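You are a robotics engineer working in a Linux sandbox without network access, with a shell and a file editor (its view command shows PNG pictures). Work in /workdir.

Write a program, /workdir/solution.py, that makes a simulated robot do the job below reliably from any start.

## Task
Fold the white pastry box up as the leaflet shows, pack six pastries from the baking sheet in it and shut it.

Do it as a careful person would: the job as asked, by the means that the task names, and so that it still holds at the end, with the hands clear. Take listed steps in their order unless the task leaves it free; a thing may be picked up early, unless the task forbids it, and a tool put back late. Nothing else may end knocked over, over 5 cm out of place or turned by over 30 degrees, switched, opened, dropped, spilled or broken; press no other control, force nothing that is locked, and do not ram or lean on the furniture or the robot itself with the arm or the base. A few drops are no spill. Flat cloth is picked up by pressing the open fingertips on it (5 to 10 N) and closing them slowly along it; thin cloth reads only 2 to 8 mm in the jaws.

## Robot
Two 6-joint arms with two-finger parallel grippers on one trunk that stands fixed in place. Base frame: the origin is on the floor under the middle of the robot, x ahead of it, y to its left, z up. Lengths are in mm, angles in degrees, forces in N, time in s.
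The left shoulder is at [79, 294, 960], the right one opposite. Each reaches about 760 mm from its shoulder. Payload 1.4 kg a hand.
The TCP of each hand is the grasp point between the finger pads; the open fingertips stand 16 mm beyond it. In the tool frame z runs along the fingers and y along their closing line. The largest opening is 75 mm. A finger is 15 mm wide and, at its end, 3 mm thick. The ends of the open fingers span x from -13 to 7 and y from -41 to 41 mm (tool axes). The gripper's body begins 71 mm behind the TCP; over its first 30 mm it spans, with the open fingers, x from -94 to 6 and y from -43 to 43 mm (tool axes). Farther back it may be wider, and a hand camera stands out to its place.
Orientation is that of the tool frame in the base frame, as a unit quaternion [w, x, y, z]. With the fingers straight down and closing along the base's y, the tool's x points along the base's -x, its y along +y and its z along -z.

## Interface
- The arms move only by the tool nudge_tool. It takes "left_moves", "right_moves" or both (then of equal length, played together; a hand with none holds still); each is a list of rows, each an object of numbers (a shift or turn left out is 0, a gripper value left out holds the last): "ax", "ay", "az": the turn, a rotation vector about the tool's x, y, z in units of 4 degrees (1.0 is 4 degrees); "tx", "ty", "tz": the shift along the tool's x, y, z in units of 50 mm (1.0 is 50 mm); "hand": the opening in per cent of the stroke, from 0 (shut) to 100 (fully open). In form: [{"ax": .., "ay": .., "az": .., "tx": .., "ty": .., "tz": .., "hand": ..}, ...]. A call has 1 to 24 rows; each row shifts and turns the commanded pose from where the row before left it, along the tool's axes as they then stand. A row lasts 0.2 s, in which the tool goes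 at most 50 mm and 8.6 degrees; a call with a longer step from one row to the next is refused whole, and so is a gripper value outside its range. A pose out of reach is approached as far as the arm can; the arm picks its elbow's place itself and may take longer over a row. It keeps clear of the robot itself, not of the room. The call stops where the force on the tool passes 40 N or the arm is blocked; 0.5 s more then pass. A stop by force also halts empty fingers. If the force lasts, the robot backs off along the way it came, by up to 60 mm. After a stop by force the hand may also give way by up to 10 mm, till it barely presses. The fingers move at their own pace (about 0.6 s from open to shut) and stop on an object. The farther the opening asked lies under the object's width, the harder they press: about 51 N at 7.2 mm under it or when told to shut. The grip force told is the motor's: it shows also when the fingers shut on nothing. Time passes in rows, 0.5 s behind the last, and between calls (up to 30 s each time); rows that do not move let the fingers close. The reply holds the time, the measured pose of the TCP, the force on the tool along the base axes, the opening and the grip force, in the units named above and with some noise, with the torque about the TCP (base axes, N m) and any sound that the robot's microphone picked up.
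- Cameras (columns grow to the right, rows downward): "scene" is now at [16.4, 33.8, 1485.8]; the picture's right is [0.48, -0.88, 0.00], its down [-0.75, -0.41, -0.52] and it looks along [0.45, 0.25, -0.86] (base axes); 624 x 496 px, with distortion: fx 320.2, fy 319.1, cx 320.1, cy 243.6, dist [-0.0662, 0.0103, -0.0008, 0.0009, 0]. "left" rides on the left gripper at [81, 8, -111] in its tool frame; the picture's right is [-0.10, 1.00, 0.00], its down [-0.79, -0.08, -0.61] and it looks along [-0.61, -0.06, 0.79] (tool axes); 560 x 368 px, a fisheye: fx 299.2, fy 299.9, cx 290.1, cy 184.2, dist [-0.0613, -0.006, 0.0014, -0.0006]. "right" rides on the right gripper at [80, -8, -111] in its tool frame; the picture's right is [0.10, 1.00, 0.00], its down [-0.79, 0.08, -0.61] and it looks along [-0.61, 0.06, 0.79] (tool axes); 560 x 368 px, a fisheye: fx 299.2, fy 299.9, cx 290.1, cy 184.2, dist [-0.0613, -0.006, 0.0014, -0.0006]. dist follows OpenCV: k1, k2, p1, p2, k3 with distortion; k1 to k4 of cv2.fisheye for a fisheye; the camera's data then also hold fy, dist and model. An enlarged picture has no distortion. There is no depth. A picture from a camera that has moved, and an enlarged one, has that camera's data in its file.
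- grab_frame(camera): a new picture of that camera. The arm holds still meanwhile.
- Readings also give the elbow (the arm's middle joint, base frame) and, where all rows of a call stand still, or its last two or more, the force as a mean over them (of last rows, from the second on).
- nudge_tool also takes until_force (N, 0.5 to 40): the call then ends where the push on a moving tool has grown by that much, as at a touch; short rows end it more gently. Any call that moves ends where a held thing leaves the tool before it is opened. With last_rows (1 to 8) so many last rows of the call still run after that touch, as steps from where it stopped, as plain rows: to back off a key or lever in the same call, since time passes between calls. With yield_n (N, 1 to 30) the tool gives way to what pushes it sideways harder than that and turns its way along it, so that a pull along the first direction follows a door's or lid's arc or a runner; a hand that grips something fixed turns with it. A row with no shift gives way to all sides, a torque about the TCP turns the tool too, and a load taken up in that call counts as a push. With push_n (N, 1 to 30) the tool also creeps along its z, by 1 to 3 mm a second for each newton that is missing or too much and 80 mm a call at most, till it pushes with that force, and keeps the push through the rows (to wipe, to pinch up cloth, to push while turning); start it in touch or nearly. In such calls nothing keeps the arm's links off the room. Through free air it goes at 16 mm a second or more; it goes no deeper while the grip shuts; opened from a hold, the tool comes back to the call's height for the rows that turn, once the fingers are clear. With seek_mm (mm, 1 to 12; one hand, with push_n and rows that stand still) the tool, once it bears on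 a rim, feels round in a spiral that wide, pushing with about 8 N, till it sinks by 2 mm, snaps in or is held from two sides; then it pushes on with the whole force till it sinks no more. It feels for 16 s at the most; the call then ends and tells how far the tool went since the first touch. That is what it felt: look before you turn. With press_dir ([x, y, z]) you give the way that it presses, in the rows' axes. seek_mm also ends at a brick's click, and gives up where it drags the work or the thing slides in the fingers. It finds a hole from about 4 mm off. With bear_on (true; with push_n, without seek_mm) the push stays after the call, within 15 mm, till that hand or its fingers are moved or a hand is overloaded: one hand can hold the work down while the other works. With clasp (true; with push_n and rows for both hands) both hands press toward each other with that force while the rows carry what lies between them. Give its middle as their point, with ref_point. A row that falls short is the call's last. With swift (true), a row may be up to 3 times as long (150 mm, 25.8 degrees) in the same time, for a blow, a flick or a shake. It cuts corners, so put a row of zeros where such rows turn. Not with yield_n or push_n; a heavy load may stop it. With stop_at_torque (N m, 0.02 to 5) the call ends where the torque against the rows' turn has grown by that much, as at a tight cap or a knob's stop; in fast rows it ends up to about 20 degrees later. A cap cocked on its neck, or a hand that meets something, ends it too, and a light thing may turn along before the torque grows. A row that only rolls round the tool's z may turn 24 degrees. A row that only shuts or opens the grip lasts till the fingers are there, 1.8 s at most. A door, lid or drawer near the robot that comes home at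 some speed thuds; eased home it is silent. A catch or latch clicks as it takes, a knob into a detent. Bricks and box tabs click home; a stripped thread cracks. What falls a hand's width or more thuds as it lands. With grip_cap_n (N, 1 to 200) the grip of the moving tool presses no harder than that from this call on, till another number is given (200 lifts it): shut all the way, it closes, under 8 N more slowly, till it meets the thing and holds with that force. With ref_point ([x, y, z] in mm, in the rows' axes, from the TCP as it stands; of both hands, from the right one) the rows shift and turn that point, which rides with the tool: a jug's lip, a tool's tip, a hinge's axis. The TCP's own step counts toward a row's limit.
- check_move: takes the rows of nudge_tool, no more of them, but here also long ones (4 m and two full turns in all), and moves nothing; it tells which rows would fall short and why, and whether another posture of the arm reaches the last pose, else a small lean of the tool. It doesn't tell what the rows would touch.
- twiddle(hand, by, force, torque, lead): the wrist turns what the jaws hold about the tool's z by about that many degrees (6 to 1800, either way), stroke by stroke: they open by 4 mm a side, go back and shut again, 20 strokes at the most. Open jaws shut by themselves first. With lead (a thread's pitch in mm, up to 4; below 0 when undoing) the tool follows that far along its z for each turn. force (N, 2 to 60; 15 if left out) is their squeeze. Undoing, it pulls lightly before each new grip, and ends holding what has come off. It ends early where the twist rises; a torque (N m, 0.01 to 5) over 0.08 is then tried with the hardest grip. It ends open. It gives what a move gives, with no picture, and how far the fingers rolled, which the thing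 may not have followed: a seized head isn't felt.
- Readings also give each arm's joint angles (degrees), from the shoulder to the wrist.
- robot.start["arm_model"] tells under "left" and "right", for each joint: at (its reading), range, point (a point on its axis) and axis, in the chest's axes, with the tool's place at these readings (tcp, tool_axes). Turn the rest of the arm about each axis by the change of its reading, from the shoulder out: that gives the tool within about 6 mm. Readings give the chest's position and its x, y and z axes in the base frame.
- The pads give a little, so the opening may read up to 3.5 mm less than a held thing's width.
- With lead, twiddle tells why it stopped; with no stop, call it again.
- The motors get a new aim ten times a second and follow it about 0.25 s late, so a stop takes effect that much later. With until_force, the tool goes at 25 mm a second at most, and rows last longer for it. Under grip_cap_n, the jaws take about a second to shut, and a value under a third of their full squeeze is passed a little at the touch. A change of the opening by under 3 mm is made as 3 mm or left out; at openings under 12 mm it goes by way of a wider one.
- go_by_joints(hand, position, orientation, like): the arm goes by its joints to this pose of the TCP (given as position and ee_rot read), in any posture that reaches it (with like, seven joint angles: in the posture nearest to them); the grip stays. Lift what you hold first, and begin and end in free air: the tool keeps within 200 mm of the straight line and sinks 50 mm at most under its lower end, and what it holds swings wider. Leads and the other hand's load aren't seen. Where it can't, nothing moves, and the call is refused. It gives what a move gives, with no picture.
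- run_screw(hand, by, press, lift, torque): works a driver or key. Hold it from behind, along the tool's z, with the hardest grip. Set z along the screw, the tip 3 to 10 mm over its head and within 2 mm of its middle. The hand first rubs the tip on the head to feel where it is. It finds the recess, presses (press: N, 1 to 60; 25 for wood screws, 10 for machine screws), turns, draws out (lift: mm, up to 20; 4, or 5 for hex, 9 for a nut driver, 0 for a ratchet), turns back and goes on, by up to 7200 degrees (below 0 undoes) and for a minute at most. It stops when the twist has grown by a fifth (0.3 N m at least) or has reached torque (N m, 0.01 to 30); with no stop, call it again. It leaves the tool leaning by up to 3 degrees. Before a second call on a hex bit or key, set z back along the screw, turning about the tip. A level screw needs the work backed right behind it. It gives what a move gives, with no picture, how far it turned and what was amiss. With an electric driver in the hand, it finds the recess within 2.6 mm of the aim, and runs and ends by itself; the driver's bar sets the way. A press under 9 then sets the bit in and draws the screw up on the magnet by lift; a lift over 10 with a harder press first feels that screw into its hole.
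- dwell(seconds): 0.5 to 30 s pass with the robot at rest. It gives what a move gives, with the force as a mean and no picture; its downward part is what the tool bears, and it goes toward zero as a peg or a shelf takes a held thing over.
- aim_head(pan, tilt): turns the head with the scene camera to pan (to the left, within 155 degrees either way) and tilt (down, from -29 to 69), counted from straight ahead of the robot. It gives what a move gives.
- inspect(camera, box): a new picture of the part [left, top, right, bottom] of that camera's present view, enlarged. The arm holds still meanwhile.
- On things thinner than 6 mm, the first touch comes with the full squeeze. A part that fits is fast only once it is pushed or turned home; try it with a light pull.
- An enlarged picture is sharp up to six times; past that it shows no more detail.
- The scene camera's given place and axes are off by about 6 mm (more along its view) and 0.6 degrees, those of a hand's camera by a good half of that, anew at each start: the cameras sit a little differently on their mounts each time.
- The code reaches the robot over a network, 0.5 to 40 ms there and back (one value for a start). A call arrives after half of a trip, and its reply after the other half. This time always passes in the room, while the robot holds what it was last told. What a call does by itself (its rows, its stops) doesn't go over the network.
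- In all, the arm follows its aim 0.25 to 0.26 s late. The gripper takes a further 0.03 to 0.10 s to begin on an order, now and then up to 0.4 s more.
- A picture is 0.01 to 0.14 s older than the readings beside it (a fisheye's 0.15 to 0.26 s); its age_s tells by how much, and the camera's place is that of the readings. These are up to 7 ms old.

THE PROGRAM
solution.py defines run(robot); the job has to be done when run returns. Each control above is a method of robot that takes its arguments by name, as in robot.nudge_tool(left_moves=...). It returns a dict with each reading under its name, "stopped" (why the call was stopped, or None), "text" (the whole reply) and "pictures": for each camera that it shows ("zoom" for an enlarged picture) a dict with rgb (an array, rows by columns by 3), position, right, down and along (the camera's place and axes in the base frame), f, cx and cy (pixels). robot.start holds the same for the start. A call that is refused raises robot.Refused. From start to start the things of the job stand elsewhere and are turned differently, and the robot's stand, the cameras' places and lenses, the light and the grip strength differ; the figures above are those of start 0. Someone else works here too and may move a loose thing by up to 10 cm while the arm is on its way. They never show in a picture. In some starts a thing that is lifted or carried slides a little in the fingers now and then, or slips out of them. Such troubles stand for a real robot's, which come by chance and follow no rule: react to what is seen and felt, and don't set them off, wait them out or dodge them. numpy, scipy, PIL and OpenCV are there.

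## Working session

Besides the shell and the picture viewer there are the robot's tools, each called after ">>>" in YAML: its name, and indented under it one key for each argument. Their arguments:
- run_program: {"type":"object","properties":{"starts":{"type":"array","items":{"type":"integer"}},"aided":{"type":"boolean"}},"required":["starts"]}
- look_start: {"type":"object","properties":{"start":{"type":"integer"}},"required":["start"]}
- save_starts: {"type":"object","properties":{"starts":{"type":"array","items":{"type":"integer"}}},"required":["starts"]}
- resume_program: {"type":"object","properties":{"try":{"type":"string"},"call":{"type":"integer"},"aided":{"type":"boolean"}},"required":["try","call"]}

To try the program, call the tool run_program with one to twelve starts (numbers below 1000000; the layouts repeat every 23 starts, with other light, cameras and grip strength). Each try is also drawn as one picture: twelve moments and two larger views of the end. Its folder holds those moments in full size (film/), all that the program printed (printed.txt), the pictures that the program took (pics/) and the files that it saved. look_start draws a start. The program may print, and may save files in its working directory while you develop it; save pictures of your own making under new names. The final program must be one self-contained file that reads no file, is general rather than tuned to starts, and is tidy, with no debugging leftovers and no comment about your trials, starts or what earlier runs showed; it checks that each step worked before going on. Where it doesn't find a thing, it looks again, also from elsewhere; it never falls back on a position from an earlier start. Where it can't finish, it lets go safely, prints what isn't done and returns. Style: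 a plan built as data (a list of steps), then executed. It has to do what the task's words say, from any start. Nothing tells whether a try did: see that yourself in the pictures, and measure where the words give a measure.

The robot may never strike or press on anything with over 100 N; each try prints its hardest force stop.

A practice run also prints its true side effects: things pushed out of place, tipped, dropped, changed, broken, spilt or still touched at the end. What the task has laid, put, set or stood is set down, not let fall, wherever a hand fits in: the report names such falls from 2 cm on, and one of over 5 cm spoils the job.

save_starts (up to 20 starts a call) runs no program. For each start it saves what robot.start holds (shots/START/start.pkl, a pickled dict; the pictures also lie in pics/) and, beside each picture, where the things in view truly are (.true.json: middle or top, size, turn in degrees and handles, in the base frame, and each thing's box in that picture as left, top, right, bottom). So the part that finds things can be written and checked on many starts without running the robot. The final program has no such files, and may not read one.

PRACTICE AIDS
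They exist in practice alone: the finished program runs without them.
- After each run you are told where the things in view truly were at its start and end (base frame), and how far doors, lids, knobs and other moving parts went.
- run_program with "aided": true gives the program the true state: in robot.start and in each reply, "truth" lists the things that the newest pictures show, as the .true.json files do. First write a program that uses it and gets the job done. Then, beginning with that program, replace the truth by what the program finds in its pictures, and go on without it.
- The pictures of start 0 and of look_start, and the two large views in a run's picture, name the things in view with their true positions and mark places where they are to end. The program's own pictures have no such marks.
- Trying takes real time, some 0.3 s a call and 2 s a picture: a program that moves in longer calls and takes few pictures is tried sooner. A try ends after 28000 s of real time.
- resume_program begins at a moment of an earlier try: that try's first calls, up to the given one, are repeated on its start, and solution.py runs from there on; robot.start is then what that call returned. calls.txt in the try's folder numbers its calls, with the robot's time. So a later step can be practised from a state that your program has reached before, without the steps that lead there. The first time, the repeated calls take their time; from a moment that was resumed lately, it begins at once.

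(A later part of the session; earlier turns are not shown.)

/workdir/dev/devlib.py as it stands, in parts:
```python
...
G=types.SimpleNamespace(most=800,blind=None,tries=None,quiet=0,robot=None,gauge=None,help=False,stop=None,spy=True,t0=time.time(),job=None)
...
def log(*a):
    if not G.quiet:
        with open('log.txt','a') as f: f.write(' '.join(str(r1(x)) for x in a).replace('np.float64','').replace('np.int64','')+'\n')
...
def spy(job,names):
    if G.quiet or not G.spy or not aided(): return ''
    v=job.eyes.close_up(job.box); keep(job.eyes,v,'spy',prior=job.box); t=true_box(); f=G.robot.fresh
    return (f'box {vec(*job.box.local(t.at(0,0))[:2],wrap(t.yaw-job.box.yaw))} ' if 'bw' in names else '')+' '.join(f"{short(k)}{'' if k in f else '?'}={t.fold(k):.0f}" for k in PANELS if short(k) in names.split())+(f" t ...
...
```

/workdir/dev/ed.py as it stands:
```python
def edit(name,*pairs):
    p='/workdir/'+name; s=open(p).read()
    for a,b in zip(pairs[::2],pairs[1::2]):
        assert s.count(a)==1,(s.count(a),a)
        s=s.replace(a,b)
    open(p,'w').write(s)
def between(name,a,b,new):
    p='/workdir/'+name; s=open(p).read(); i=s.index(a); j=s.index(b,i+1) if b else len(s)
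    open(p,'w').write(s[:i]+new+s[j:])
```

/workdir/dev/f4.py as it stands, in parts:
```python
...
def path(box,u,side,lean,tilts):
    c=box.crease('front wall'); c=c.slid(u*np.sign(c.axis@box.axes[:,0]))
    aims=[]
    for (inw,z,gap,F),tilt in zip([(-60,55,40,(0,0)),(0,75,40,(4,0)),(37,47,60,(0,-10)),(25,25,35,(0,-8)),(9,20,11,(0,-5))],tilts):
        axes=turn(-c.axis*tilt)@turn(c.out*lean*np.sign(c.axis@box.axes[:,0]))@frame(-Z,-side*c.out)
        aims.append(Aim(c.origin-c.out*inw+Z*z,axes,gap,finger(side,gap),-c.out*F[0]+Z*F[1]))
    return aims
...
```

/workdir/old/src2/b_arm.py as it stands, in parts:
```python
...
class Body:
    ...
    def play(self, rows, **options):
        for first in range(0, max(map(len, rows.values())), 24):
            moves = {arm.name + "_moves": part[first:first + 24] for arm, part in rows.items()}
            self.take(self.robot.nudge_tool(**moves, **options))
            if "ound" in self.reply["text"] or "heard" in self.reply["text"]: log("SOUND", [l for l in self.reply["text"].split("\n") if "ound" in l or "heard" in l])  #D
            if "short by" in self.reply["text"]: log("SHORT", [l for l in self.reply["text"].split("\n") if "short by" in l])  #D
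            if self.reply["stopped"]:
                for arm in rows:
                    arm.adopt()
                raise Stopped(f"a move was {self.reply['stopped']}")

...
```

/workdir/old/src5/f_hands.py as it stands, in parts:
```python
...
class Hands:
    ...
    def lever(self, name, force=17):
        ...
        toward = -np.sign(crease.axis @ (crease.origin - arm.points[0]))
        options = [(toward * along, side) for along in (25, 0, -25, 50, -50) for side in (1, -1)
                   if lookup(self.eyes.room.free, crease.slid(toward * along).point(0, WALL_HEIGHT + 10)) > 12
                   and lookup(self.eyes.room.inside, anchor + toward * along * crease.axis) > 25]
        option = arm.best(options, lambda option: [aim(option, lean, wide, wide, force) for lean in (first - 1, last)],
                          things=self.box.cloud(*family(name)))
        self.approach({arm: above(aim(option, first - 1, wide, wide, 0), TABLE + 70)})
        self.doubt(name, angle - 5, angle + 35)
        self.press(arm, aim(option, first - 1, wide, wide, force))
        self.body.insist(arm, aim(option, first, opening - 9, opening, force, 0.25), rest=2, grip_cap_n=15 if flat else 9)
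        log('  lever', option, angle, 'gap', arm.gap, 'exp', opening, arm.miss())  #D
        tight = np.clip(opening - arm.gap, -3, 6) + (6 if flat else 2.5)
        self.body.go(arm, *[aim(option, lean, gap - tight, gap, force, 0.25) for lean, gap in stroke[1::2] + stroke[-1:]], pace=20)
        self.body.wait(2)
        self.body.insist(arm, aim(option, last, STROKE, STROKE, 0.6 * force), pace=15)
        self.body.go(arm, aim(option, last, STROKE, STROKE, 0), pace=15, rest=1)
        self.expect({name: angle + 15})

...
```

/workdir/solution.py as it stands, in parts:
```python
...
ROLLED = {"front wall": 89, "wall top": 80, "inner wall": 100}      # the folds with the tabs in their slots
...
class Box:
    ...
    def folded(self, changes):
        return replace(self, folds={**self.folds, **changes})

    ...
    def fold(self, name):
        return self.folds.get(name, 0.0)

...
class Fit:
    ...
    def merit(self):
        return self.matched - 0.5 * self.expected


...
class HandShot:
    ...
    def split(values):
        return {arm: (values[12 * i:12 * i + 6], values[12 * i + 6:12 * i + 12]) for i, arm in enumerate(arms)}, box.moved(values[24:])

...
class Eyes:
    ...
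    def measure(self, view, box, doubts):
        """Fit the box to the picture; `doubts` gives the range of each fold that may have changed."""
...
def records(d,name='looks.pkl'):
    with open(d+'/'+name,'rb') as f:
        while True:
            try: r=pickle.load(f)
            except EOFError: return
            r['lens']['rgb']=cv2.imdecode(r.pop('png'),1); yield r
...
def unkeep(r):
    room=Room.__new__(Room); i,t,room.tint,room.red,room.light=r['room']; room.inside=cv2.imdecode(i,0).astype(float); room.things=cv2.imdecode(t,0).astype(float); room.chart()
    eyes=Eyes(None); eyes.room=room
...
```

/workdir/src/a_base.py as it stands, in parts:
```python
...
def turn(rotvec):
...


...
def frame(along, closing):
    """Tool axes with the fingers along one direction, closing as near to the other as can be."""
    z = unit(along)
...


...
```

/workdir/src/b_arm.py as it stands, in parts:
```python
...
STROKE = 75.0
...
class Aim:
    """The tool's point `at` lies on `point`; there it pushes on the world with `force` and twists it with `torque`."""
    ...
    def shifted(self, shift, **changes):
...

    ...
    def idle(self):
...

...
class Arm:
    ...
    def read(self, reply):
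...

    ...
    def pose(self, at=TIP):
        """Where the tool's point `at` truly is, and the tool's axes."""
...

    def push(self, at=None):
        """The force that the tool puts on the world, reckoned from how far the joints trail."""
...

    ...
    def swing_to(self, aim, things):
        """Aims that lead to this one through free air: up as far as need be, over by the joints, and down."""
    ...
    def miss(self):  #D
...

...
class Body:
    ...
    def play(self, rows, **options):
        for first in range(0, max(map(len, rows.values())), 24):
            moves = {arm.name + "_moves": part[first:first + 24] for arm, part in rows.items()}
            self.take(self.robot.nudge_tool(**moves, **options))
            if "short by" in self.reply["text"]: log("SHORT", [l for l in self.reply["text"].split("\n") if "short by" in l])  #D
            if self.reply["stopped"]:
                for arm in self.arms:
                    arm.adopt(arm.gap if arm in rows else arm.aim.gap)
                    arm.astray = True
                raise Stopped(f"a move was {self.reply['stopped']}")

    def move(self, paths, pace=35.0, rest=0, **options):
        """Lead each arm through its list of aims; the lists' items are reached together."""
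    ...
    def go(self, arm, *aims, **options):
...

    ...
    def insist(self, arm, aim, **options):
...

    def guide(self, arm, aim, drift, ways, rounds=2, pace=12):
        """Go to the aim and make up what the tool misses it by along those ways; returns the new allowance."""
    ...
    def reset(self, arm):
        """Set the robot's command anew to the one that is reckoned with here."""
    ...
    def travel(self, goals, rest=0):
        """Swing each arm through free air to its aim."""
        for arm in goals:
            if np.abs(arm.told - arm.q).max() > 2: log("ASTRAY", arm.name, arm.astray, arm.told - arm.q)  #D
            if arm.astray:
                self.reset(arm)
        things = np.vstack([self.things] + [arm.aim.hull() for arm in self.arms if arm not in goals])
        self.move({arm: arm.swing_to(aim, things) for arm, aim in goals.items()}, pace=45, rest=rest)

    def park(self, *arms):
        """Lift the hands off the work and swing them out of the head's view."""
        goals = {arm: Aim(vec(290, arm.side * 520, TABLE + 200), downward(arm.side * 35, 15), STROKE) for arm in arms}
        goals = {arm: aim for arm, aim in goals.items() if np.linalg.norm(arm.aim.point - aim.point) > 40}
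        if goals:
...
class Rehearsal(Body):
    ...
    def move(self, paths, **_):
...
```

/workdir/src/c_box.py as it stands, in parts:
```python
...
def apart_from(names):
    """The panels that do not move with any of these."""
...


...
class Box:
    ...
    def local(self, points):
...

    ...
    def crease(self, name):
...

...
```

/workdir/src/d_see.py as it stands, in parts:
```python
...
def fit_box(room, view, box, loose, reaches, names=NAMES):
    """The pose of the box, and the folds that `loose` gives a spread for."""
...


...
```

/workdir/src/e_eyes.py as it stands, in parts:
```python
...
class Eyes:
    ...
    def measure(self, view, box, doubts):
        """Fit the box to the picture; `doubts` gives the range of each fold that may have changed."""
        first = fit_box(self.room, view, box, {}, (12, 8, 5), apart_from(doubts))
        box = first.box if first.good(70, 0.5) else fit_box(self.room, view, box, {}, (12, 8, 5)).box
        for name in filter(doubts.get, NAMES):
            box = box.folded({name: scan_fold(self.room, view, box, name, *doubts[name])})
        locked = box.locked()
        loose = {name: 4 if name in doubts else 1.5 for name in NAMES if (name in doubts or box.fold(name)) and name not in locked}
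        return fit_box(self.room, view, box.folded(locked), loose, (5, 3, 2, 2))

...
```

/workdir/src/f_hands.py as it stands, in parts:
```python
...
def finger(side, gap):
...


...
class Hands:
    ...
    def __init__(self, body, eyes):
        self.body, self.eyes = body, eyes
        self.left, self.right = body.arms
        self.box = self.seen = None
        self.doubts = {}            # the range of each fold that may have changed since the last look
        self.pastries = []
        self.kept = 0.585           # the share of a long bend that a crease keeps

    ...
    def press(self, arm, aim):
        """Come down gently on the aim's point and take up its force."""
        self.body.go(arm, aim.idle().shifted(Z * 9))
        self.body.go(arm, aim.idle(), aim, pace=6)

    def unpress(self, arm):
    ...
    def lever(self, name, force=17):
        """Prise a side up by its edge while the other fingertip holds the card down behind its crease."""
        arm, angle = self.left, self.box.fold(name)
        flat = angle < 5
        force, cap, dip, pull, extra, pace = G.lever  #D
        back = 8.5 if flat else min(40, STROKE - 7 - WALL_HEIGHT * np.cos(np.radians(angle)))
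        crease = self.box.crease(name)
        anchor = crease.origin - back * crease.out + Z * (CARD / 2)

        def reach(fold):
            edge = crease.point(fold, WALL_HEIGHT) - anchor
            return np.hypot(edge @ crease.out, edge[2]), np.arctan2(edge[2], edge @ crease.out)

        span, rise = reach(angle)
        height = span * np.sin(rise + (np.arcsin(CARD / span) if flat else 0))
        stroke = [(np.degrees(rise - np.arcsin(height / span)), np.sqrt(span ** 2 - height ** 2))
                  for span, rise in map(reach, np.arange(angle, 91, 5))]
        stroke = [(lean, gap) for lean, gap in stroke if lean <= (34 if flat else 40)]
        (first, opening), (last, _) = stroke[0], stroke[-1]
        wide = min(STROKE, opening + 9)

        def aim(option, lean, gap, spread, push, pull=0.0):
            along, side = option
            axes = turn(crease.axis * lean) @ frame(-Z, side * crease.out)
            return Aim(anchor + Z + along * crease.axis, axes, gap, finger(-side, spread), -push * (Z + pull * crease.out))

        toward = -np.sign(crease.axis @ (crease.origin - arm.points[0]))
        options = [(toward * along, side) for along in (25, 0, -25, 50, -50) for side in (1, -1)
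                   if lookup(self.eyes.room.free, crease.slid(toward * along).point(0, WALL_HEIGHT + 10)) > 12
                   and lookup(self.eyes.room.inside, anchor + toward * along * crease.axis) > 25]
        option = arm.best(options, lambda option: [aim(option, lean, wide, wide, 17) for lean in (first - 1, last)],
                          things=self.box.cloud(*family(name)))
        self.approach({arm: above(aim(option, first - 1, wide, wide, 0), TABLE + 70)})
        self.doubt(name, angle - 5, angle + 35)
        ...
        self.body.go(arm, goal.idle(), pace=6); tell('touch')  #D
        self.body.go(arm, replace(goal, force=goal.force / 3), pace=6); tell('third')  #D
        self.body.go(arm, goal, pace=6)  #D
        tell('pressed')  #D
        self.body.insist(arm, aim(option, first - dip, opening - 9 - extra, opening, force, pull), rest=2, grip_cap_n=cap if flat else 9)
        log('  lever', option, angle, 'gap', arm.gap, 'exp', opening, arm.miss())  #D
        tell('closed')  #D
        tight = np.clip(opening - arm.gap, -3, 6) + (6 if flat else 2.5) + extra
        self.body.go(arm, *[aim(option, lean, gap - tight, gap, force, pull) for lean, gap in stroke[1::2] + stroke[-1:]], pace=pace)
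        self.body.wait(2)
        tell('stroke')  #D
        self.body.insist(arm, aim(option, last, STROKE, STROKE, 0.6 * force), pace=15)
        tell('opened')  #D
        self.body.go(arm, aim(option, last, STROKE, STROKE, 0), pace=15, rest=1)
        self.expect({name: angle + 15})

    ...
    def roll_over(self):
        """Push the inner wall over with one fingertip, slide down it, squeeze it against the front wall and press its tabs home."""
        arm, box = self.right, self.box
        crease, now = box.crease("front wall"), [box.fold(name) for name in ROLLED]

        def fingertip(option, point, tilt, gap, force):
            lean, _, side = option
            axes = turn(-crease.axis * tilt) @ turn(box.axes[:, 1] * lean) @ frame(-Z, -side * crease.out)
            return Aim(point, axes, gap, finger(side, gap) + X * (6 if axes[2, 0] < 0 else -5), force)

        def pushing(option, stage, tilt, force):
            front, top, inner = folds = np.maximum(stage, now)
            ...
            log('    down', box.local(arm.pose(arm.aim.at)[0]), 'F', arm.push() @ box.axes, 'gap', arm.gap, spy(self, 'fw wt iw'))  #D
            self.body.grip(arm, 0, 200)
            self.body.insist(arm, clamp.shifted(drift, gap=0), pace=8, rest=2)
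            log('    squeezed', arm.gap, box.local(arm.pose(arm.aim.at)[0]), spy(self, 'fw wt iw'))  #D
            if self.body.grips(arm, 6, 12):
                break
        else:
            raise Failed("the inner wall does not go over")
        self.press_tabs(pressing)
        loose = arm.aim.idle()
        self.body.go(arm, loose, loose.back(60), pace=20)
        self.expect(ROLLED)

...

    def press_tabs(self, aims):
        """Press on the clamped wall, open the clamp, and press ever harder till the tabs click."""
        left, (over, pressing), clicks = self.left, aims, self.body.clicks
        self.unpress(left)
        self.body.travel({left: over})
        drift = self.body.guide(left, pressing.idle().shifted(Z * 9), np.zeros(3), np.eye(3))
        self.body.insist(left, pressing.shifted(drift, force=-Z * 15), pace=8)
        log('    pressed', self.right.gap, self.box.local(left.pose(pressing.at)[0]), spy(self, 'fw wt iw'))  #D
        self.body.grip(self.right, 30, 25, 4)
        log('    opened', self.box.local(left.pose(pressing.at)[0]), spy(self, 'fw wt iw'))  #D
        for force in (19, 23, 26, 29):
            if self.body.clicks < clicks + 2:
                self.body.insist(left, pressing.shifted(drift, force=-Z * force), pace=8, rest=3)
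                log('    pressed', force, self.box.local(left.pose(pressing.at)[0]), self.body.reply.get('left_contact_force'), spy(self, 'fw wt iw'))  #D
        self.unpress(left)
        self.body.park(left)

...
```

```bash
cd /workdir; cp old/src5/f_hands.py src/f_hands.py; python3 - <<'E'
exec(open('/workdir/dev/ed.py').read())
edit('src/f_hands.py',
'''        """Come down gently on the aim's point and take up its force."""
        self.body.go(arm, aim.idle().shifted(Z * 9))
        self.body.go(arm, aim.idle(), aim, pace=6)
''','''        """Come down gently on the aim's point and take up its force; returns the hand's allowance."""
        drift = self.body.guide(arm, aim.idle().shifted(Z * 9), np.zeros(3), np.array([X, Y]), pace=35)
        self.body.go(arm, aim.idle().shifted(drift), aim.shifted(drift), pace=6)
        return drift
''',
"""        wide = min(STROKE, opening + 9)

        def aim(option, lean, gap, spread, push, pull=0.0):
            along, side = option
            axes = turn(crease.axis * lean) @ frame(-Z, side * crease.out)
            return Aim(anchor + Z + along * crease.axis, axes, gap, finger(-side, spread), -push * (Z + pull * crease.out))
""","""        wide, drift = min(STROKE, opening + 9), np.zeros(3)
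        force, cap, dip, pull, extra, pace = G.lever  #D

        def aim(option, lean, gap, spread, push, pull=0.0):
            along, side = option
            axes = turn(crease.axis * lean) @ frame(-Z, side * crease.out)
            return Aim(anchor + Z + along * crease.axis + drift, axes, gap, finger(-side, spread), -push * (Z + pull * crease.out))
""",
"""        self.press(arm, aim(option, first - 1, wide, wide, force))
        self.body.insist(arm, aim(option, first, opening - 9, opening, force, 0.25), rest=2, grip_cap_n=15 if flat else 9)
        log('  lever', option, angle, 'gap', arm.gap, 'exp', opening, arm.miss())  #D
""","""        drift = self.press(arm, aim(option, first - 1, wide, wide, force))
        tell = lambda what: log('    ', what, self.body.reply['left_gripper_force'], 'gap', arm.gap, 'anchor', self.box.local(arm.pose(finger(-option[1], arm.gap))[0]), 'outer', self.box.local(arm.pose(finger(option[1], arm.gap))[0]), 'F', arm.push() @ self.box.axes, spy(self, 'bw ls rs'))  #D
        log('  lever', option, angle, 'exp', opening, drift); tell('pressed')  #D
        self.body.insist(arm, aim(option, first - dip, opening - 9, opening, force, pull), rest=2, grip_cap_n=cap if flat else 9)
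        tell('closed')  #D
""",
"""        self.body.go(arm, *[aim(option, lean, gap - tight, gap, force, 0.25) for lean, gap in stroke[1::2] + stroke[-1:]], pace=20)
""","""        self.body.go(arm, *[aim(option, lean, gap - tight, gap, force, pull) for lean, gap in stroke[1::2] + stroke[-1:]], pace=pace)
        tell('stroke')  #D
""")
edit('src/b_arm.py',
"""            if "short by" in self.reply["text"]: log(""","""            for arm in rows:
                arm.astray = arm.astray or f"{arm.name} hand out of reach" in self.reply["text"]
            if "short by" in self.reply["text"]: log(""",
"""        for arm in goals:
            if np.abs(arm.told - arm.q).max() > 2: log("ASTRAY", arm.name, arm.astray, arm.told - arm.q)  #D
            if arm.astray:
                self.reset(arm)
""","""        for arm in goals:
            if arm.astray:
                self.reset(arm)
""",
"""        self.move({arm: arm.swing_to(aim, things) for arm, aim in goals.items()}, pace=45, rest=rest)
""","""        self.move({arm: arm.swing_to(aim, things) for arm, aim in goals.items()}, pace=45, rest=rest)
        for arm in goals:
            if np.abs(arm.told - arm.q).max() > 1: log("ASTRAY", arm.name, arm.astray, arm.told - arm.q)  #D
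            if np.abs(arm.told - arm.q).max() > 1.4:
                self.reset(arm)
""")
E
grep -h "SHORT\|ASTRAY" runs/06[5-9]*/log.txt runs/070*/log.txt | cut -c1-150 | sort | uniq -c | sort -rn | head -30
dev/mkr 070_19 1 'G.stop=2; G.tries=3; G.lever=(17,10,1,0.2,0,12)'
```

```text
      1 SHORT ["left hand out of reach, approached as far as the arm can: row 9 (row 9: the arm would meet the robot's body; short by 5.0 mm and 1.0 degrees)"
      1 ASTRAY right True [-0.  -1.3  0.8 -2.1  0.3  0.3]
      1 ASTRAY right False [ 0.3 -1.1  3.  -1.7  0.6  0.3]
      1 ASTRAY right False [ 0.2  2.6 -4.8  3.2 -0.3 -0.7]
      1 ASTRAY right False [ 0.1 -2.3  1.6 -0.9  0.  -0.3]
      1 ASTRAY right False [ 0.1 -1.4  2.  -1.1 -0.   0.2]
      1 ASTRAY right False [ 0.1 -1.3  2.4 -1.4  0.3  0.2]
      1 ASTRAY left True [-0.1  0.8 -1.1  3.8 -0.7 -1.1]
      1 ASTRAY left True [-0.1  0.5 -0.3  2.8  0.   0.6]
      1 ASTRAY left False [-0.6  0.2 -2.   1.1 -0.3 -0.2]
      1 ASTRAY left False [-0.2  0.4 -2.4  1.6 -0.4 -0.3]
      1 ASTRAY left False [-0.1  1.9 -4.8  2.5  0.   0. ]
      1 ASTRAY left False [-0.   2.1 -0.7  0.6 -0.6 -0. ]
      1 ASTRAY left False [ 0.1  0.3 -2.   1.3 -0.3 -0. ]
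      1 ASTRAY left False [ 0.1  0.2 -2.1  1.4  0.1  0. ]
      1 ASTRAY left False [ 0.   1.  -3.   1.4 -0.1  0.1]
built
== 1 prise a side up (call 46)
```

>>> resume_program:
  try: "070_start19"
  call: 46
  aided: true

```text
start 19: the program ran to its end; ended at 119 s after 34 calls; force stops 0; side effects: none; picture: runs/079_start19/film.png
truly, at the start (base frame, mm): white pastry box middle [400.0, 205.0, 741.0], turned -28.0 degrees; pastry middle [442.0, -367.0, 753.0], turned 158.0 degrees; white pastry box inside top [401.0, 206.0, 743.0], turned -28.0 degrees; pastry middle [338.0, -251.0, 753.0], turned 85.0 degrees; pastry middle [500.0, -315.0, 753.0], turned 16.0 degrees; pastry middle [396.0, -199.0, 753.0], turned -8.0 degrees; pastry middle [448.0, -257.0, 753.0], turned 108.0 degrees; pastry middle [390.0, -309.0, 753.0], turned -14.0 degrees; white pastry box inner wall middle [331.0, 74.0, 741.0], turned to 0.0 degrees (shut 90.0, open 0.0); white pastry box wall top middle [343.0, 96.0, 741.0], turned to -0.0 degrees (shut 90.0, open 0.0); baking sheet middle [419.0, -283.0, 744.0], turned 132.0 degrees; white pastry box front wall middle [354.0, 118.0, 741.0], turned to -0.0 degrees (shut 90.0, open 0.0); white pastry box left front ear middle [245.0, 173.0, 741.0], turned to -0.0 degrees (shut 90.0, open 0.0); white pastry box right front ear middle [462.0, 59.0, 741.0], turned to -0.0 degrees (shut 90.0, open 0.0); white pastry box left side middle [291.0, 262.0, 741.0], turned to 0.0 degrees (shut 90.0, open 0.0); white pastry box right side middle [509.0, 147.0, 741.0], turned to 0.0 degrees (shut 90.0, open 0.0)
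truly, at the end (base frame, mm): white pastry box middle [402.0, 203.0, 742.0], turned -28.0 degrees; pastry middle [442.0, -367.0, 753.0], turned 158.0 degrees; white pastry box inside top [403.0, 205.0, 743.0], turned -28.0 degrees; pastry middle [338.0, -251.0, 753.0], turned 85.0 degrees; pastry middle [500.0, -315.0, 753.0], turned 16.0 degrees; pastry middle [396.0, -199.0, 753.0], turned -8.0 degrees; pastry middle [448.0, -257.0, 753.0], turned 108.0 degrees; pastry middle [390.0, -309.0, 753.0], turned -14.0 degrees; white pastry box left lid wing middle [392.0, 428.0, 742.0], turned to 0.0 degrees (shut 90.0, open 0.0); white pastry box left back ear middle [342.0, 345.0, 753.0], turned to 0.0 degrees (shut 90.0, open 0.0); white pastry box lid middle [491.0, 373.0, 742.0], turned to -0.0 degrees (shut 90.0, open 0.0); white pastry box left side middle [297.0, 259.0, 754.0], turned to 34.0 degrees (shut 90.0, open 0.0); white pastry box lid flap middle [533.0, 451.0, 742.0], turned to 0.0 degrees (shut 90.0, open 0.0); white pastry box back wall middle [448.0, 290.0, 742.0], turned to 0.0 degrees (shut 90.0, open 0.0); baking sheet middle [419.0, -283.0, 744.0], turned 132.0 degrees; white pastry box left front ear middle [250.0, 170.0, 754.0], turned to 0.0 degrees (shut 90.0, open 0.0)
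truly, parts that move: white pastry box inner wall turns from 90 (shut) to 0 (open) degrees: 0 at the start, 0 to 0 on the way, 0 at the end; white pastry box wall top turns from 90 (shut) to 0 (open) degrees: -0 at the start, -0 to -0 on the way, -0 at the end; white pastry box front wall turns from 90 (shut) to 0 (open) degrees: -0 at the start, -0 to -0 on the way, 0 at the end; white pastry box left front ear turns from 90 (shut) to 0 (open) degrees: -0 at the start, -0 to -0 on the way, 0 at the end; white pastry box right front ear turns from 90 (shut) to 0 (open) degrees: -0 at the start, -0 to -0 on the way, -0 at the end; white pastry box left side turns from 90 (shut) to 0 (open) degrees: 0 at the start, 0 to 66 on the way, 34 at the end; white pastry box right side turns from 90 (shut) to 0 (open) degrees: 0 at the start, 0 to 0 on the way, 0 at the end; white pastry box left lid wing turns from 90 (shut) to 0 (open) degrees: 0 at the start, 0 to 0 on the way, 0 at the end
all done
```

```bash
cd /workdir; W=220 dev/lg 079_19 0 2 | sed 's/rs?=0//; s/bw=-*0//'
```

```text
== 1 prise a side up (call 46)
 pose [397. 213.1 -26.2] here margin 15.0 of 1
SHORT ["left hand out of reach, approached as far as the arm can: row 10 (row 10: the arm would meet the robot's body; short by 6.0 mm and 2.0 degrees)"]
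 lever ((25.0), -1) 0.0 exp 51.6 [ 2.4 -0.6 0. ]
 pressed 0.1 gap 60.3 anchor [-95.1 23.8 3.4] outer [-155.3 24.6 0.5] F [ 0.7 0.8 -20. ] box [-0.1 -0.1 -0.1]  ls=0 
 closed 14.6 gap 51.3 anchor [-94.9 24.4 4. ] outer [-146.1 24.9 1.4] F [ 4.4 0.9 -20.2] box [-1.4 -0.2 -0.1]  ls=0 
 stroke 0.0 gap 42.0 anchor [-97.1 23. 6. ] outer [-132.9 23.1 27.9] F [ 3.7 0.3 -17.2] box [ 0.8 -0.2 -0.1]  ls=11 
 reset left False [-0. 0.2 0.1 -0.1 -0.2 -0. ]
[64 92s] q313/319 [398. 212.6 -26.2] ls=10 | err [0.3 0.3 0.3] 
 pose [398. 212.6 -26.2] here margin 9.9 of 1
 lever ((50.0), -1) 10.2 exp 68.0 [ 0.7 -0.8 0. ]
 pressed 0.0 gap 75.1 anchor [-80.5 49.5 3.1] outer [-155.6 49.2 3.1] F [ 0.1 0.1 -17.6] box [-0. -0.4 -0.2]  ls=11 
 closed 6.9 gap 66.4 anchor [-77.6 48.4 4.1] outer [-144. 48.1 4.1] F [ 4.2 0.6 -18.8] box [-0.2 -0.5 -0.1]  ls=12 
 stroke 0.0 gap 51.9 anchor [-83.1 47.8 6.6] outer [-123.1 47.6 39.7] F [ 4.2 0.1 -17.1] box [ 1.2 -0.6 -0.3]  ls=66 
[80 119s] q303/309 [399.4 211.8 -26.2] ls=33 | err [0.6 0.4 0.3] 
ALL DONE
== 2 end (call 80)
end 119s real 69s
```

```bash
cd /workdir; python3 - <<'E'
exec(open('/workdir/dev/ed.py').read())
edit('src/f_hands.py',
"        force, cap, dip, pull, extra, pace = G.lever  #D\n","",
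"""        self.body.insist(arm, aim(option, first - dip, opening - 9, opening, force, pull), rest=2, grip_cap_n=cap if flat else 9)
""","""        self.body.insist(arm, aim(option, first - 1, opening - 9, opening, force, 0.2), rest=2, grip_cap_n=squeeze)
""",
"gap, force, pull) for lean, gap in stroke[1::2] + stroke[-1:]], pace=pace)","gap, force, 0.2) for lean, gap in stroke[1::2] + stroke[-1:]], pace=12)",
"""        flat = angle < 5
""","""        flat = angle < 5
        squeeze, self.levers = (10, 14)[self.levers % 2] if flat else 9, self.levers + 1 if flat else 0
""",
"""        self.kept = 0.585 ""","""        self.levers = 0             # tries in a row on a flat side, which take turns in how hard they squeeze
        self.kept = 0.585 """)
E
W=200 dev/lg 070_7 11 11 | head -70
```

```text
== 11 roll the inner wall in till its tabs click (call 326)
 pose [380. 230. 22.] margin 10.9 of 2
 take ('left side', 43.1, 1, 0, 0=14.0), 89)
 pinch 2.5 [-0.9 1.6 -1.4] [-0.2 -0.7 1.6]
[339 672s] q353/367 [382.6 229.9 21.9] ls=88 | err [-0.5 0.3 -0.2] 
 pose [382.6 229.9 21.9] here margin 13.9 of 1
 roll (-20, -55, 1)
 top (10, 10, 85, 1)
 hold (20, -70, -90, (30, 35)) [-1.6 -0.6 -0.2] F [ -0.9 -0. -17.5]
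 near [2.4 1.2 1.1] [-0.2 -4.3 1.3]
 gain 1.0 miss [0.6 2.1 0.3] F [-0.6 0.6 0.6] gap 61.6 62 fw=78 wt=3 iw=2
 gain 0.8 miss [0.5 0.2 0.2] F [-0.3 2.4 -0.7] gap 61.6 62 fw=91 wt=7 iw=5
 gain 0.8 miss [ 0.6 -3.2 2.4] F [ 0.2 4.1 -3.3] gap 61.6 62 fw=91 wt=14 iw=11
 gain 0.9 miss [0.8 2.1 0.3] F [-0.5 2.2 -4.1] gap 61.6 62 fw=91 wt=41 iw=13
 gain 0.9 miss [ 1.3 2.3 -0.4] F [-0.7 0.3 -5.3] gap 61.9 62 fw=91 wt=63 iw=12
 gain 0.8 miss [ 1.4 -0.1 -7.2] F [-1.1 -1.7 -5.5] gap 61.9 62 fw=88 wt=98 iw=13
 gain 0.8 miss [ 0.7 -1.8 -2.8] F [ 0.6 0.2 -9.5] gap 43.4 42.3 fw=89 wt=98 iw=27
 gain 0.8 miss [-0.1 4.1 -3.2] F [-0.1 -0.8 -7.2] gap 29.7 28.7 fw=89 wt=98 iw=40
 persist stopped in row 1 (right hand): the held thing left the tool; the commanded pose is now the measured one
 down [-52.6 -48.5 3.6] F [ 0.2 -0.3 -6.7] gap 27.4 fw=89 wt=97 iw=59
 squeezed 8.4 [-52. -66.7 4.5] fw=90 wt=69 iw=111
 reset left False [-0.1 -0.2 -0.1 0. -0. 0.2]
 pressed 8.4 [ 83.2 -69.6 47.8] fw=90 wt=70 iw=111
SOUND ['heard: click, click']
 opened [ 83.2 -69.3 46.1] fw=89 wt=85 iw=94
 reset right False [ 0.1 -0.5 0.2 -0.3 0. 0.2]
[387 730s] q280/298 [382.7 230.8 21.6] fw=89 wt=8 iw=107 | err [-0.1 0.4 0.1] 
 pose [382.7 230.8 21.6] here margin 13.9 of 2
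 roll (-20, -55, 1)
 top (10, 10, 85, 1)
 hold (20, -70, -90, (30, 35)) [-1.9 -2.6 -0.1] F [ -0.9 0.3 -17. ]
 near [ 1.8 -0.6 0.7] [ 2.6 -25.3 -2.1]
 gain 1.0 miss [ 2.6 -24.6 -1.6] F [ 1.1 5.6 -4. ] gap 62.7 62 fw=91 wt=85 iw=94
 gain 1.8 miss [ -1.9 -24.4 -16.6] F [-0.2 5.2 -4.4] gap 63.0 62 fw=91 wt=84 iw=95
 gain 1.8 miss [ -8.9 -24.3 -22.7] F [-0.7 3.1 -5.6] gap 62.7 62 fw=90 wt=84 iw=95
 gain 1.5 miss [ -8.4 -23.4 -11.5] F [ 0.6 2.2 -8.8] gap 63.0 62 fw=89 wt=84 iw=95
 gain 1.4 miss [ -8.7 -18.2 -1.7] F [ 1.8 -0.4 -11.4] gap 62.7 62 fw=89 wt=84 iw=95
 gain 1.4 miss [-9. -9.9 1.9] F [ 2.1 4.4 -15.9] gap 62.7 62 fw=89 wt=84 iw=95
 gain 1.5 miss [ -9.5 -42.3 -14.2] F [ 1.1 5.2 -19.9] gap 32.8 1.3 fw=89 wt=84 iw=95
 gain 1.5 miss [ -9.9 -52.3 -17.5] F [ 0.3 5.4 -17.2] gap 13.7 0.3 fw=89 wt=84 iw=95
 down [ -64.5 -127.5 1.8] F [ 0.9 8.1 -10.4] gap 25.8 fw=89 wt=84 iw=95
 squeezed 0.0 [ -64.3 -122. 0.8] fw=89 wt=84 iw=95
 down [ -64.3 -125.6 2.4] F [ 0.8 7.2 -13.5] gap 23.5 fw=89 wt=84 iw=95
 squeezed 0.0 [ -64.2 -121.4 0.7] fw=89 wt=84 iw=95
 down [ -64.3 -125. 2. ] F [ 0.7 7. -13.4] gap 19.6 fw=89 wt=84 iw=95
 squeezed 0.0 [ -64.3 -121.3 0.9] fw=89 wt=84 iw=95
FAILED roll the inner wall in till its tabs click the inner wall does not go over
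[435 784s] q277/298 [382.6 230.8 21.6] fw=89 wt=8 iw=105 | err [-0.3 0.3 0.1] 
 pose [382.6 230.8 21.6] here margin 13.9 of 2
 roll (-20, -55, 1)
 top (10, 10, 85, 1)
 hold (20, -70, -90, (30, 35)) [-2.6 -1. 0. ] F [ -1. 0. -17.4]
 near [ 0.8 -0.8 0.7] [ 2.2 -24.7 -1.6]
 gain 1.0 miss [ 2.4 -24.4 -1.9] F [ 1.1 5.6 -3.9] gap 61.0 62 fw=91 wt=84 iw=95
 gain 1.8 miss [ 0.3 -23.9 -11.8] F [-0.2 5.6 -5.3] gap 61.3 62 fw=91 wt=84 iw=95
 gain 1.8 miss [ -9.3 -23.6 -23.6] F [-0.6 3.1 -5.4] gap 61.3 62 fw=90 wt=84 iw=96
 gain 1.5 miss [ -8.8 -23.1 -12.2] F [ 1. 2.4 -9. ] gap 61.3 62 fw=89 wt=84 iw=96
 gain 1.4 miss [ -8.7 -17.9 -2.8] F [ 2.3 0.1 -11.5] gap 60.8 62 fw=89 wt=84 iw=96
 gain 1.4 miss [-9.5 -9.7 2.4] F [ 2.2 4.4 -16.1] gap 61.0 62 fw=89 wt=84 iw=96
 gain 1.5 miss [ -9.8 -45.8 -15. ] F [ 1.2 5.9 -20.3] gap 23.5 2.2 fw=89 wt=84 iw=96
 gain 1.5 miss [-10.4 -57.5 -17.6] F [ 0.4 5.9 -17.8] gap 0.0 1.2 fw=89 wt=84 iw=96
 down [ -65.8 -125.7 1.9] F [ 1.2 8.1 -10.6] gap 25.8 fw=89 wt=84 iw=96
 squeezed 0.0 [ -65.5 -121.1 0.7] fw=89 wt=84 iw=96
 down [ -65.7 -125. 2.2] F [ 1.2 7.5 -13.9] gap 23.0 fw=89 wt=84 iw=96
 squeezed 0.0 [ -65.6 -120.6 0.5] fw=89 wt=84 iw=96
 down [ -65.8 -123.5 2.3] F [ 0.9 6.8 -13.5] gap 19.9 fw=89 wt=84 iw=96
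 squeezed 0.0 [ -65.7 -119.5 1. ] fw=89 wt=84 iw=96
FAILED roll the inner wall in till its tabs click the inner wall does not go over
[483 838s] q279/298 [382.5 230.8 21.5] fw=89 wt=8 iw=105 | err [-0.4 0.4 0. ] 
 pose [382.5 230.8 21.5] here margin 13.9 of 2
```

```bash
cd /workdir; sed -n 175,370p src/d_see.py
```

```text
        return (points[:, 2] - lookup(self.height, points)).min()

    def leeway(self, box, poses):
        """How far the box would stay from the other things and from falling off the table at each pose (x, y, yaw)."""
        rim = box.local(np.vstack([box.on(name, lifted(edge_samples(panel.outline, 14)[0], 0)) for name, panel in PANELS.items()]))
        poses = np.asarray(poses, float)
        spots = (rim[:, 0] + 1j * rim[:, 1]) * np.exp(1j * np.radians(poses[:, 2:])) + poses[:, :1] + 1j * poses[:, 1:2]
        return np.minimum(lookup(self.free, np.dstack([spots.real, spots.imag])).min(1), lookup(self.inside, poses) - 45)

    def route(self, box, goal):
        """Poses in short steps that lead the box to the goal, by a detour where that keeps it off the other things."""
        def leg(first, last):
            count = 1 + int(first.apart(last) / 30)
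            return [first.toward(last, share) for share in np.arange(1, count + 1) / count]

        def cost(poses):
            leeway = self.leeway(box, [(pose.x, pose.y, pose.yaw) for pose in poses])
            return sum(a.apart(b) for a, b in zip([box] + poses, poses)) + 12 * np.maximum(16 - leeway, 0).sum()

        half = box.toward(goal, 0.5).yaw
        detours = [replace(box, x=x, y=y, yaw=yaw) for x, y, yaw in
                   product((370, 420, 470), range(150, 451, 60), (box.yaw, half, goal.yaw, half + 180))]
        return min([leg(box, goal)] + [leg(box, via) + leg(via, goal) for via in detours], key=cost)

    def search(self, view, box, turns, radius):
        """The poses within that radius of the box at which its silhouette fits the picture best."""
        (tint, _, light), seen = from_above(view)
        telling = seen & (self.inside > 0) & (self.things < TALL) & (tint > self.tint - 0.15)
        card = np.where((tint > self.tint + 0.2) & (light > self.light - 0.45), 1, -1) * telling
        near = np.linalg.norm(GROUND[..., :2] - (box.x, box.y), axis=-1) < radius
        centre = np.array(card.shape) // 2
        found = []
        for angle in turns:
            model = Box(*GROUND[(*centre,)][:2], box.yaw + angle, box.folds)
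            mask = silhouette(view.moved(vec(model.x - box.x, model.y - box.y, 0, 0, 0, 0)), model)
            ring = ~mask & (distance_to(mask) < 18)
            fit = cv2.filter2D(card.astype(np.float32), -1, mask / mask.sum() - ring / ring.sum(), borderType=cv2.BORDER_CONSTANT)
            cell = np.unravel_index(np.argmax(np.where(near, fit, -9)), fit.shape)
            found.append((fit[cell], Box(*GROUND[cell][:2], wrap(model.yaw), box.folds)))
        poses = []
        for _, pose in sorted(found, key=lambda item: -item[0]):
            if all(pose.apart(other) > 35 for other in poses):
                poses.append(pose)
        return poses


# ---------------------------------------------------------------- fitting the box's edges to a picture

def card_map(view):
    """An image in which the white card is high, and the table and the card's brown cut faces are low."""
    tint, _, light = colours(view)
    return tint + 0.3 * light


class Edges:
    """The edges of the box at which a camera sees white card give way to the table or to a cut face."""

    def __init__(self, view, box, room, names=NAMES):
        axes, shifts = box.placements()
        eyes = np.einsum("pji,pj->pi", axes, view.place - shifts)

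        def nearest_card(points, skip):
            """The share of the way to each point at which its ray meets the first panel."""
            rays = np.einsum("pji,nj->npi", axes, points - view.place)
            share = (CARD / 2 - eyes[:, 2]) / (rays[..., 2] + 1e-9)
            hits = np.dstack([eyes[:, :2] + share[..., None] * rays[..., :2], np.ones(share.shape)])
            met = (np.einsum("npi,pki->npk", hits, BOUNDS).max(-1) < 0) & (np.arange(len(axes)) != skip)
            return np.where(met, share, np.inf).min(1)

        chosen = np.isin(EDGE_PANEL, [NAMES.index(name) for name in names if not (name in FRONT_EARS and box.rolled())])
        panel, normal, cut = EDGE_PANEL[chosen], EDGE_NORMAL[chosen], EDGE_CUT[chosen]
        face = np.sign(eyes[panel, 2:] - CARD / 2) * Z
        local = EDGE_POINT[chosen] + (Z + face) * CARD / 2
        sight = unit(eyes[panel] - local)
        width = CARD * np.maximum((sight * normal).sum(1), 0)
        brown = cut & (width > 1.1)
        side = unit(cross(cross(Z, normal), sight))
        side *= np.sign((side * (normal - face * brown[:, None])).sum(1, keepdims=True))
        local = np.where(cut[:, None], local, EDGE_POINT[chosen] + (Z + side / 2) * CARD / 2)
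        self.panel, self.local = panel, local
        points, beyond = self.place(axes, shifts), self.place(axes, shifts, side * (width[:, None] + 3))
        distance = np.linalg.norm(points - view.place, axis=1)
        visible = (nearest_card(points, panel[:, None]) - 1) * distance > -0.7
        backed = np.isfinite(nearest_card(beyond, -1))
        framed = ~backed & room.bare(view.onto(beyond, TABLE)) & (np.abs(sight[:, 2]) > 0.08)
        near, far = visible & (brown | framed), visible & brown & backed
        self.panel = np.r_[panel[near], panel[far]]
        self.local = np.vstack([local[near], (local - face * CARD)[far]])
        tangent = cross(Z, np.vstack([normal[near], normal[far]]))
        self.pixels = view.pixels(self.place(axes, shifts))
        along = view.pixels(self.place(axes, shifts, tangent)) - self.pixels
        outward = view.pixels(self.place(axes, shifts, np.vstack([side[near], -side[far]]))) - self.pixels
        across = unit(np.stack([-along[:, 1], along[:, 0]], -1) + 1e-9)
        self.across = across * np.sign((outward * across).sum(1, keepdims=True))
        keep = sample(view.hidden, np.vstack([self.pixels, vec(0, 0)])[None], 1)[0, :-1] == 0
        self.panel, self.local, self.pixels, self.across = (part[keep] for part in (self.panel, self.local, self.pixels, self.across))

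    def place(self, axes, shifts, offset=0.0):
        return np.einsum("nij,nj->ni", axes[self.panel], self.local + offset) + shifts[self.panel]

    def evidence(self, image):
        """Positive for each point that lies on a step of the image, negative for each that does not."""
        if not len(self.panel):
            return np.zeros(0)
        inner, outer = sample(image, np.stack([self.pixels - 1.5 * self.across, self.pixels + 1.5 * self.across]))
        return np.clip((inner - outer) / 0.25, 0, 1) - 0.35

    def steps(self, image, hidden, reach):
        """How far along its normal each point's step lies, and whether there is one."""
        offsets = np.arange(-reach - 1, reach + 1.01, 0.5)
        line = self.pixels[:, None] + offsets[None, :, None] * self.across[:, None]
        beside = np.stack([-self.across[:, 1], self.across[:, 0]], -1)[:, None]
        profile = sum(sample(image, line + k * beside) for k in (-1.5, 0, 1.5)) / 3
        drop = np.minimum(profile[:, :-4] - profile[:, 4:], 0.6) * (sample(hidden, line, 1)[:, 2:-2] == 0)
        offsets, index = offsets[2:-2], np.arange(len(line))
        best = np.clip(np.argmax(drop * np.exp(-0.5 * (offsets / reach) ** 2), 1), 1, len(offsets) - 2)
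        before, peak, after = drop[index, best - 1], drop[index, best], drop[index, best + 1]
        fraction = np.clip((before - after) / (2 * np.minimum(before - 2 * peak + after, -1e-6)), -1, 1)
        return offsets[best] + 0.5 * fraction, peak > 0.09


@dataclass
class Fit:
    view: View
    box: Box
    information: np.ndarray
    matched: int
    expected: int

    def good(self, least=60, share=0.65):
        return self.matched >= max(least, share * self.expected)

    def merit(self):
        return self.matched - 0.5 * self.expected


def fit_edges(room, place, spread, reaches, names=NAMES):
    """Fit values with that spread about 0, where place(values) gives the view and the box that they stand for."""
    values, prior = np.zeros(len(spread)), np.asarray(spread, float) ** -2
    image = card_map(place(values)[0])
    for reach in reaches:
        view, box = place(values)
        edges = Edges(view, box, room, names)
        if len(edges.panel) < 10:
            return Fit(view, box, np.diag(prior), 0, 0)

        def outward(trial):
            seen, shape = place(trial)
            return ((seen.pixels(edges.place(*shape.placements())) - edges.pixels) * edges.across).sum(1)

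        offsets, found = edges.steps(image, view.hidden, reach)
        slopes = np.stack([outward(values + 0.01 * e) / 0.01 for e in np.eye(len(values))], 1)[found]
        offsets, change = offsets[found], np.zeros(len(values))
        for scale in reach / vec(2, 4, 6, 8):
            weights = (1 + ((offsets - slopes @ change) / max(scale, 0.6)) ** 2) ** -1.5 / max(scale, 0.7) ** 2 / 3
            information = slopes.T @ (slopes * weights[:, None]) + np.diag(prior)
            change = np.linalg.solve(information, slopes.T @ (weights * offsets) - values * prior)
        values = values + change
    return Fit(*place(values), information, int((np.abs(offsets - slopes @ change) < 1.3).sum()), len(found))


def fit_view(room, view, box, spread):
    """Where the camera must be for the box to show as it does."""
    return fit_edges(room, lambda values: (view.moved(values), box), spread, (28, 20, 14, 9, 5, 3, 2, 2))


def fit_box(room, view, box, loose, reaches, names=NAMES):
    """The pose of the box, and the folds that `loose` gives a spread for."""
    def place(values):
        return view, box.moved(values).folded({name: box.fold(name) + change for name, change in zip(loose, values[3:])})
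    return fit_edges(room, place, [12, 12, 4, *loose.values()], reaches, names)


def scan_pose(room, view, box, names):
    """The pose near the box's at which the edges of these panels fit the picture best."""
    image, steps = cv2.GaussianBlur(card_map(view), (0, 0), 1.2), np.arange(-45, 46, 2.5)
    shifts, found = np.array(list(product(steps, steps, [0]))), [(0, box)]
    for angle in range(-12, 13, 2):
        pose = box.moved((0, 0, angle))
        edges = Edges(view, pose, room, names)
        if len(edges.panel) > 20:
            pixels = view.pixels(edges.place(*pose.placements()) + shifts[:, None])
            inner, outer = (sample(image, pixels + side * edges.across) for side in (-2.5, 2.5))
            fit = np.clip((inner - outer) / 0.2, 0, 1).mean(1)
            found.append((fit.max(), pose.moved(shifts[fit.argmax()])))
    return max(found, key=lambda item: item[0])[1]


def scan_fold(room, view, box, name, low, high):
    """The angle between those at which the panel's edges fit the picture best; in doubt, the one expected."""
    image, names = card_map(view), family(name)
    crease = box.crease(name)
    length = max(np.linalg.norm(cross(box.on(member, FACES[member]) - crease.origin, crease.axis), axis=1).max() for member in names)
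    angles = np.arange(max(low, -30 if "ear" in name else -3), high, 80 / length)
    scores = [Edges(view, box.folded({name: angle}), room, names).evidence(image).sum() for angle in angles]
    return angles[np.argmax(scores - 0.04 * np.abs(angles - box.fold(name)))]
```

```bash
cd /workdir; dev/mk 'G.help=False' >/dev/null; cat > /tmp/t2.py <<'E'
import sys,os,pickle,glob
os.makedirs('/tmp/dry1',exist_ok=True); os.chdir('/tmp/dry1')
exec(open('/workdir/solution.py').read().split('# ---- launch')[0])
for d in sorted(glob.glob('/workdir/runs/06[3-9]_start*')+glob.glob('/workdir/runs/070_start*')):
  if not os.path.exists(d+'/looks.pkl'): continue
  n=0
  for r in records(d):
    if r['kind']=='find' and 'inner wall' in r['doubts'] and n<2:
      n+=1
      eyes,view=unkeep(r); box=r['prior'].folded(ROLLED); t=r['truth']
      a=eyes.measure(view,box,r['doubts']); b=eyes.measure(view,box,{k:v for k,v in r['doubts'].items() if k not in ROLLED})
      print(d[-14:],r['n'],'true',[round(t.fold(k)) for k in ROLLED],'scan',[round(a.box.fold(k)) for k in ROLLED],a.matched,a.expected,a.merit(),'rolled',b.matched,b.expected,b.merit(),flush=True)
E
OMP_NUM_THREADS=1 python3 /tmp/t2.py
```

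```text
ns/063_start11 388 true [88, 92, 68] scan [53, 42, 56] 259 295 111.5 rolled 191 257 62.5
ns/063_start11 451 true [90, 2, 2] scan [44, 76, 97] 321 368 137.0 rolled 223 275 85.5
ns/063_start12 374 true [88, 95, 64] scan [51, 45, 57] 330 368 146.0 rolled 247 315 89.5
ns/063_start12 433 true [90, 70, 110] scan [51, 49, 70] 375 392 179.0 rolled 266 329 101.5
ns/063_start20 399 true [88, 95, 64] scan [89, 80, 100] 37 292 -109.0 rolled 37 292 -109.0
ns/063_start20 463 true [90, 75, 106] scan [89, 80, 100] 279 294 132.0 rolled 279 294 132.0
ns/065_start12 371 true [90, 80, 100] scan [89, 80, 100] 278 293 131.5 rolled 278 293 131.5
uns/069_start1 398 true [90, 80, 100] scan [89, 80, 100] 280 295 132.5 rolled 280 295 132.5
ns/069_start11 380 true [90, 78, 103] scan [89, 80, 100] 220 240 100.0 rolled 219 240 99.0
uns/069_start3 386 true [90, 72, 108] scan [89, 80, 100] 276 296 128.0 rolled 276 296 128.0
uns/069_start4 389 true [90, 72, 108] scan [89, 80, 100] 292 304 140.0 rolled 292 304 140.0
ns/070_start18 354 true [90, 80, 100] scan [89, 80, 100] 281 298 132.0 rolled 281 298 132.0
uns/070_start6 341 true [89, 86, 93] scan [89, 80, 100] 269 285 126.5 rolled 269 285 126.5
uns/070_start7 387 true [89, 85, 94] scan [89, 8, 107] 280 298 131.0 rolled 281 295 133.5
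uns/070_start7 435 true [89, 84, 95] scan [89, 8, 105] 277 298 128.0 rolled 283 295 135.5
```

```bash
cd /workdir; python3 - <<'E'
exec(open('/workdir/dev/ed.py').read())
edit('src/e_eyes.py',
'''        """Fit the box to the picture; `doubts` gives the range of each fold that may have changed."""
        first = fit_box(self.room, view, box, {}, (12, 8, 5), apart_from(doubts))
''','''        """Fit the box to the picture; `doubts` gives the range of each fold that may have changed."""
        if box.rolled() and "inner wall" in doubts:
            rolled = self.measure(view, box, {name: span for name, span in doubts.items() if name not in ROLLED})
            sprung = self.measure(view, box.folded({"inner wall": 60}), doubts)
            return sprung if sprung.merit() > rolled.merit() + 10 else rolled
        first = fit_box(self.room, view, box, {}, (12, 8, 5), apart_from(doubts))
''')
edit('src/f_hands.py',
"""        self.press_tabs(pressing)
        loose = arm.aim.idle()
""","""        self.press_tabs(pressing, clicks + 2)
        if self.body.clicks >= clicks + 2:
            self.doubts = {}
        loose = arm.aim.idle()
""",
"""        arm, box = self.right, self.box
        crease, now = box.crease("front wall")""","""        arm, box, clicks = self.right, self.box, self.body.clicks
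        crease, now = box.crease("front wall")""",
"""    def press_tabs(self, aims):
        \"\"\"Press on the clamped wall, open the clamp, and press ever harder till the tabs click.\"\"\"
        left, (over, pressing), clicks = self.left, aims, self.body.clicks
""","""    def press_tabs(self, aims, clicks):
        \"\"\"Press on the clamped wall, open the clamp, and press ever harder till that many clicks have been heard.\"\"\"
        left, (over, pressing) = self.left, aims
""","if self.body.clicks < clicks + 2:","if self.body.clicks < clicks:")
E
dev/mk 'G.help=False; G.most=1400'; OMP_NUM_THREADS=1 timeout 500 python3 dev/fake.py 19 7 2>&1 | tail -8
```

```text
built
all done
19 pastries 6 DONE 490 calls 1059 s; cpu 30 failed 0 !! 1 carries 11
all done
7 pastries 6 DONE 511 calls 1097 s; cpu 33 failed 0 !! 0 carries 12
```

```bash
cd /workdir; grep -n '!!' dev/fake.py | head -5; grep -h -B2 '!!' /tmp/dry*19*/log.txt | cut -c1-200 | head
```

```text
46:            with open('log.txt','a') as f: f.write(f'  !! call {s.calls}: hands {worst[0]:.0f} table {worst[1]:.0f} plate {worst[2]:.0f} {where if worst[1]<4 else 0}\n')
104:        print(S,'pastries',len(P)+len(inside),'DONE' if 'ALL DONE' in L else 'NOT',f.calls,'calls',round(f.r['time_s']),'s; cpu',round(time.time()-t),'failed',L.count('FAILED'),'!!',L.count('!!'),'carries',L.count('route'),flush=True)
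  pinch 2.5 [ 1.9  1.2 -0.4] [-0.1 -0.5  0.4]
    bent 143.4 [-0.2  0.7  0.6] [-0.2 -0.4  0.6]
  !! call 172: hands 1000000000 table 3 plate 98 ('right', 3, 3, array([444.,  73., 754.]), array([463., -25., 743.]))
```

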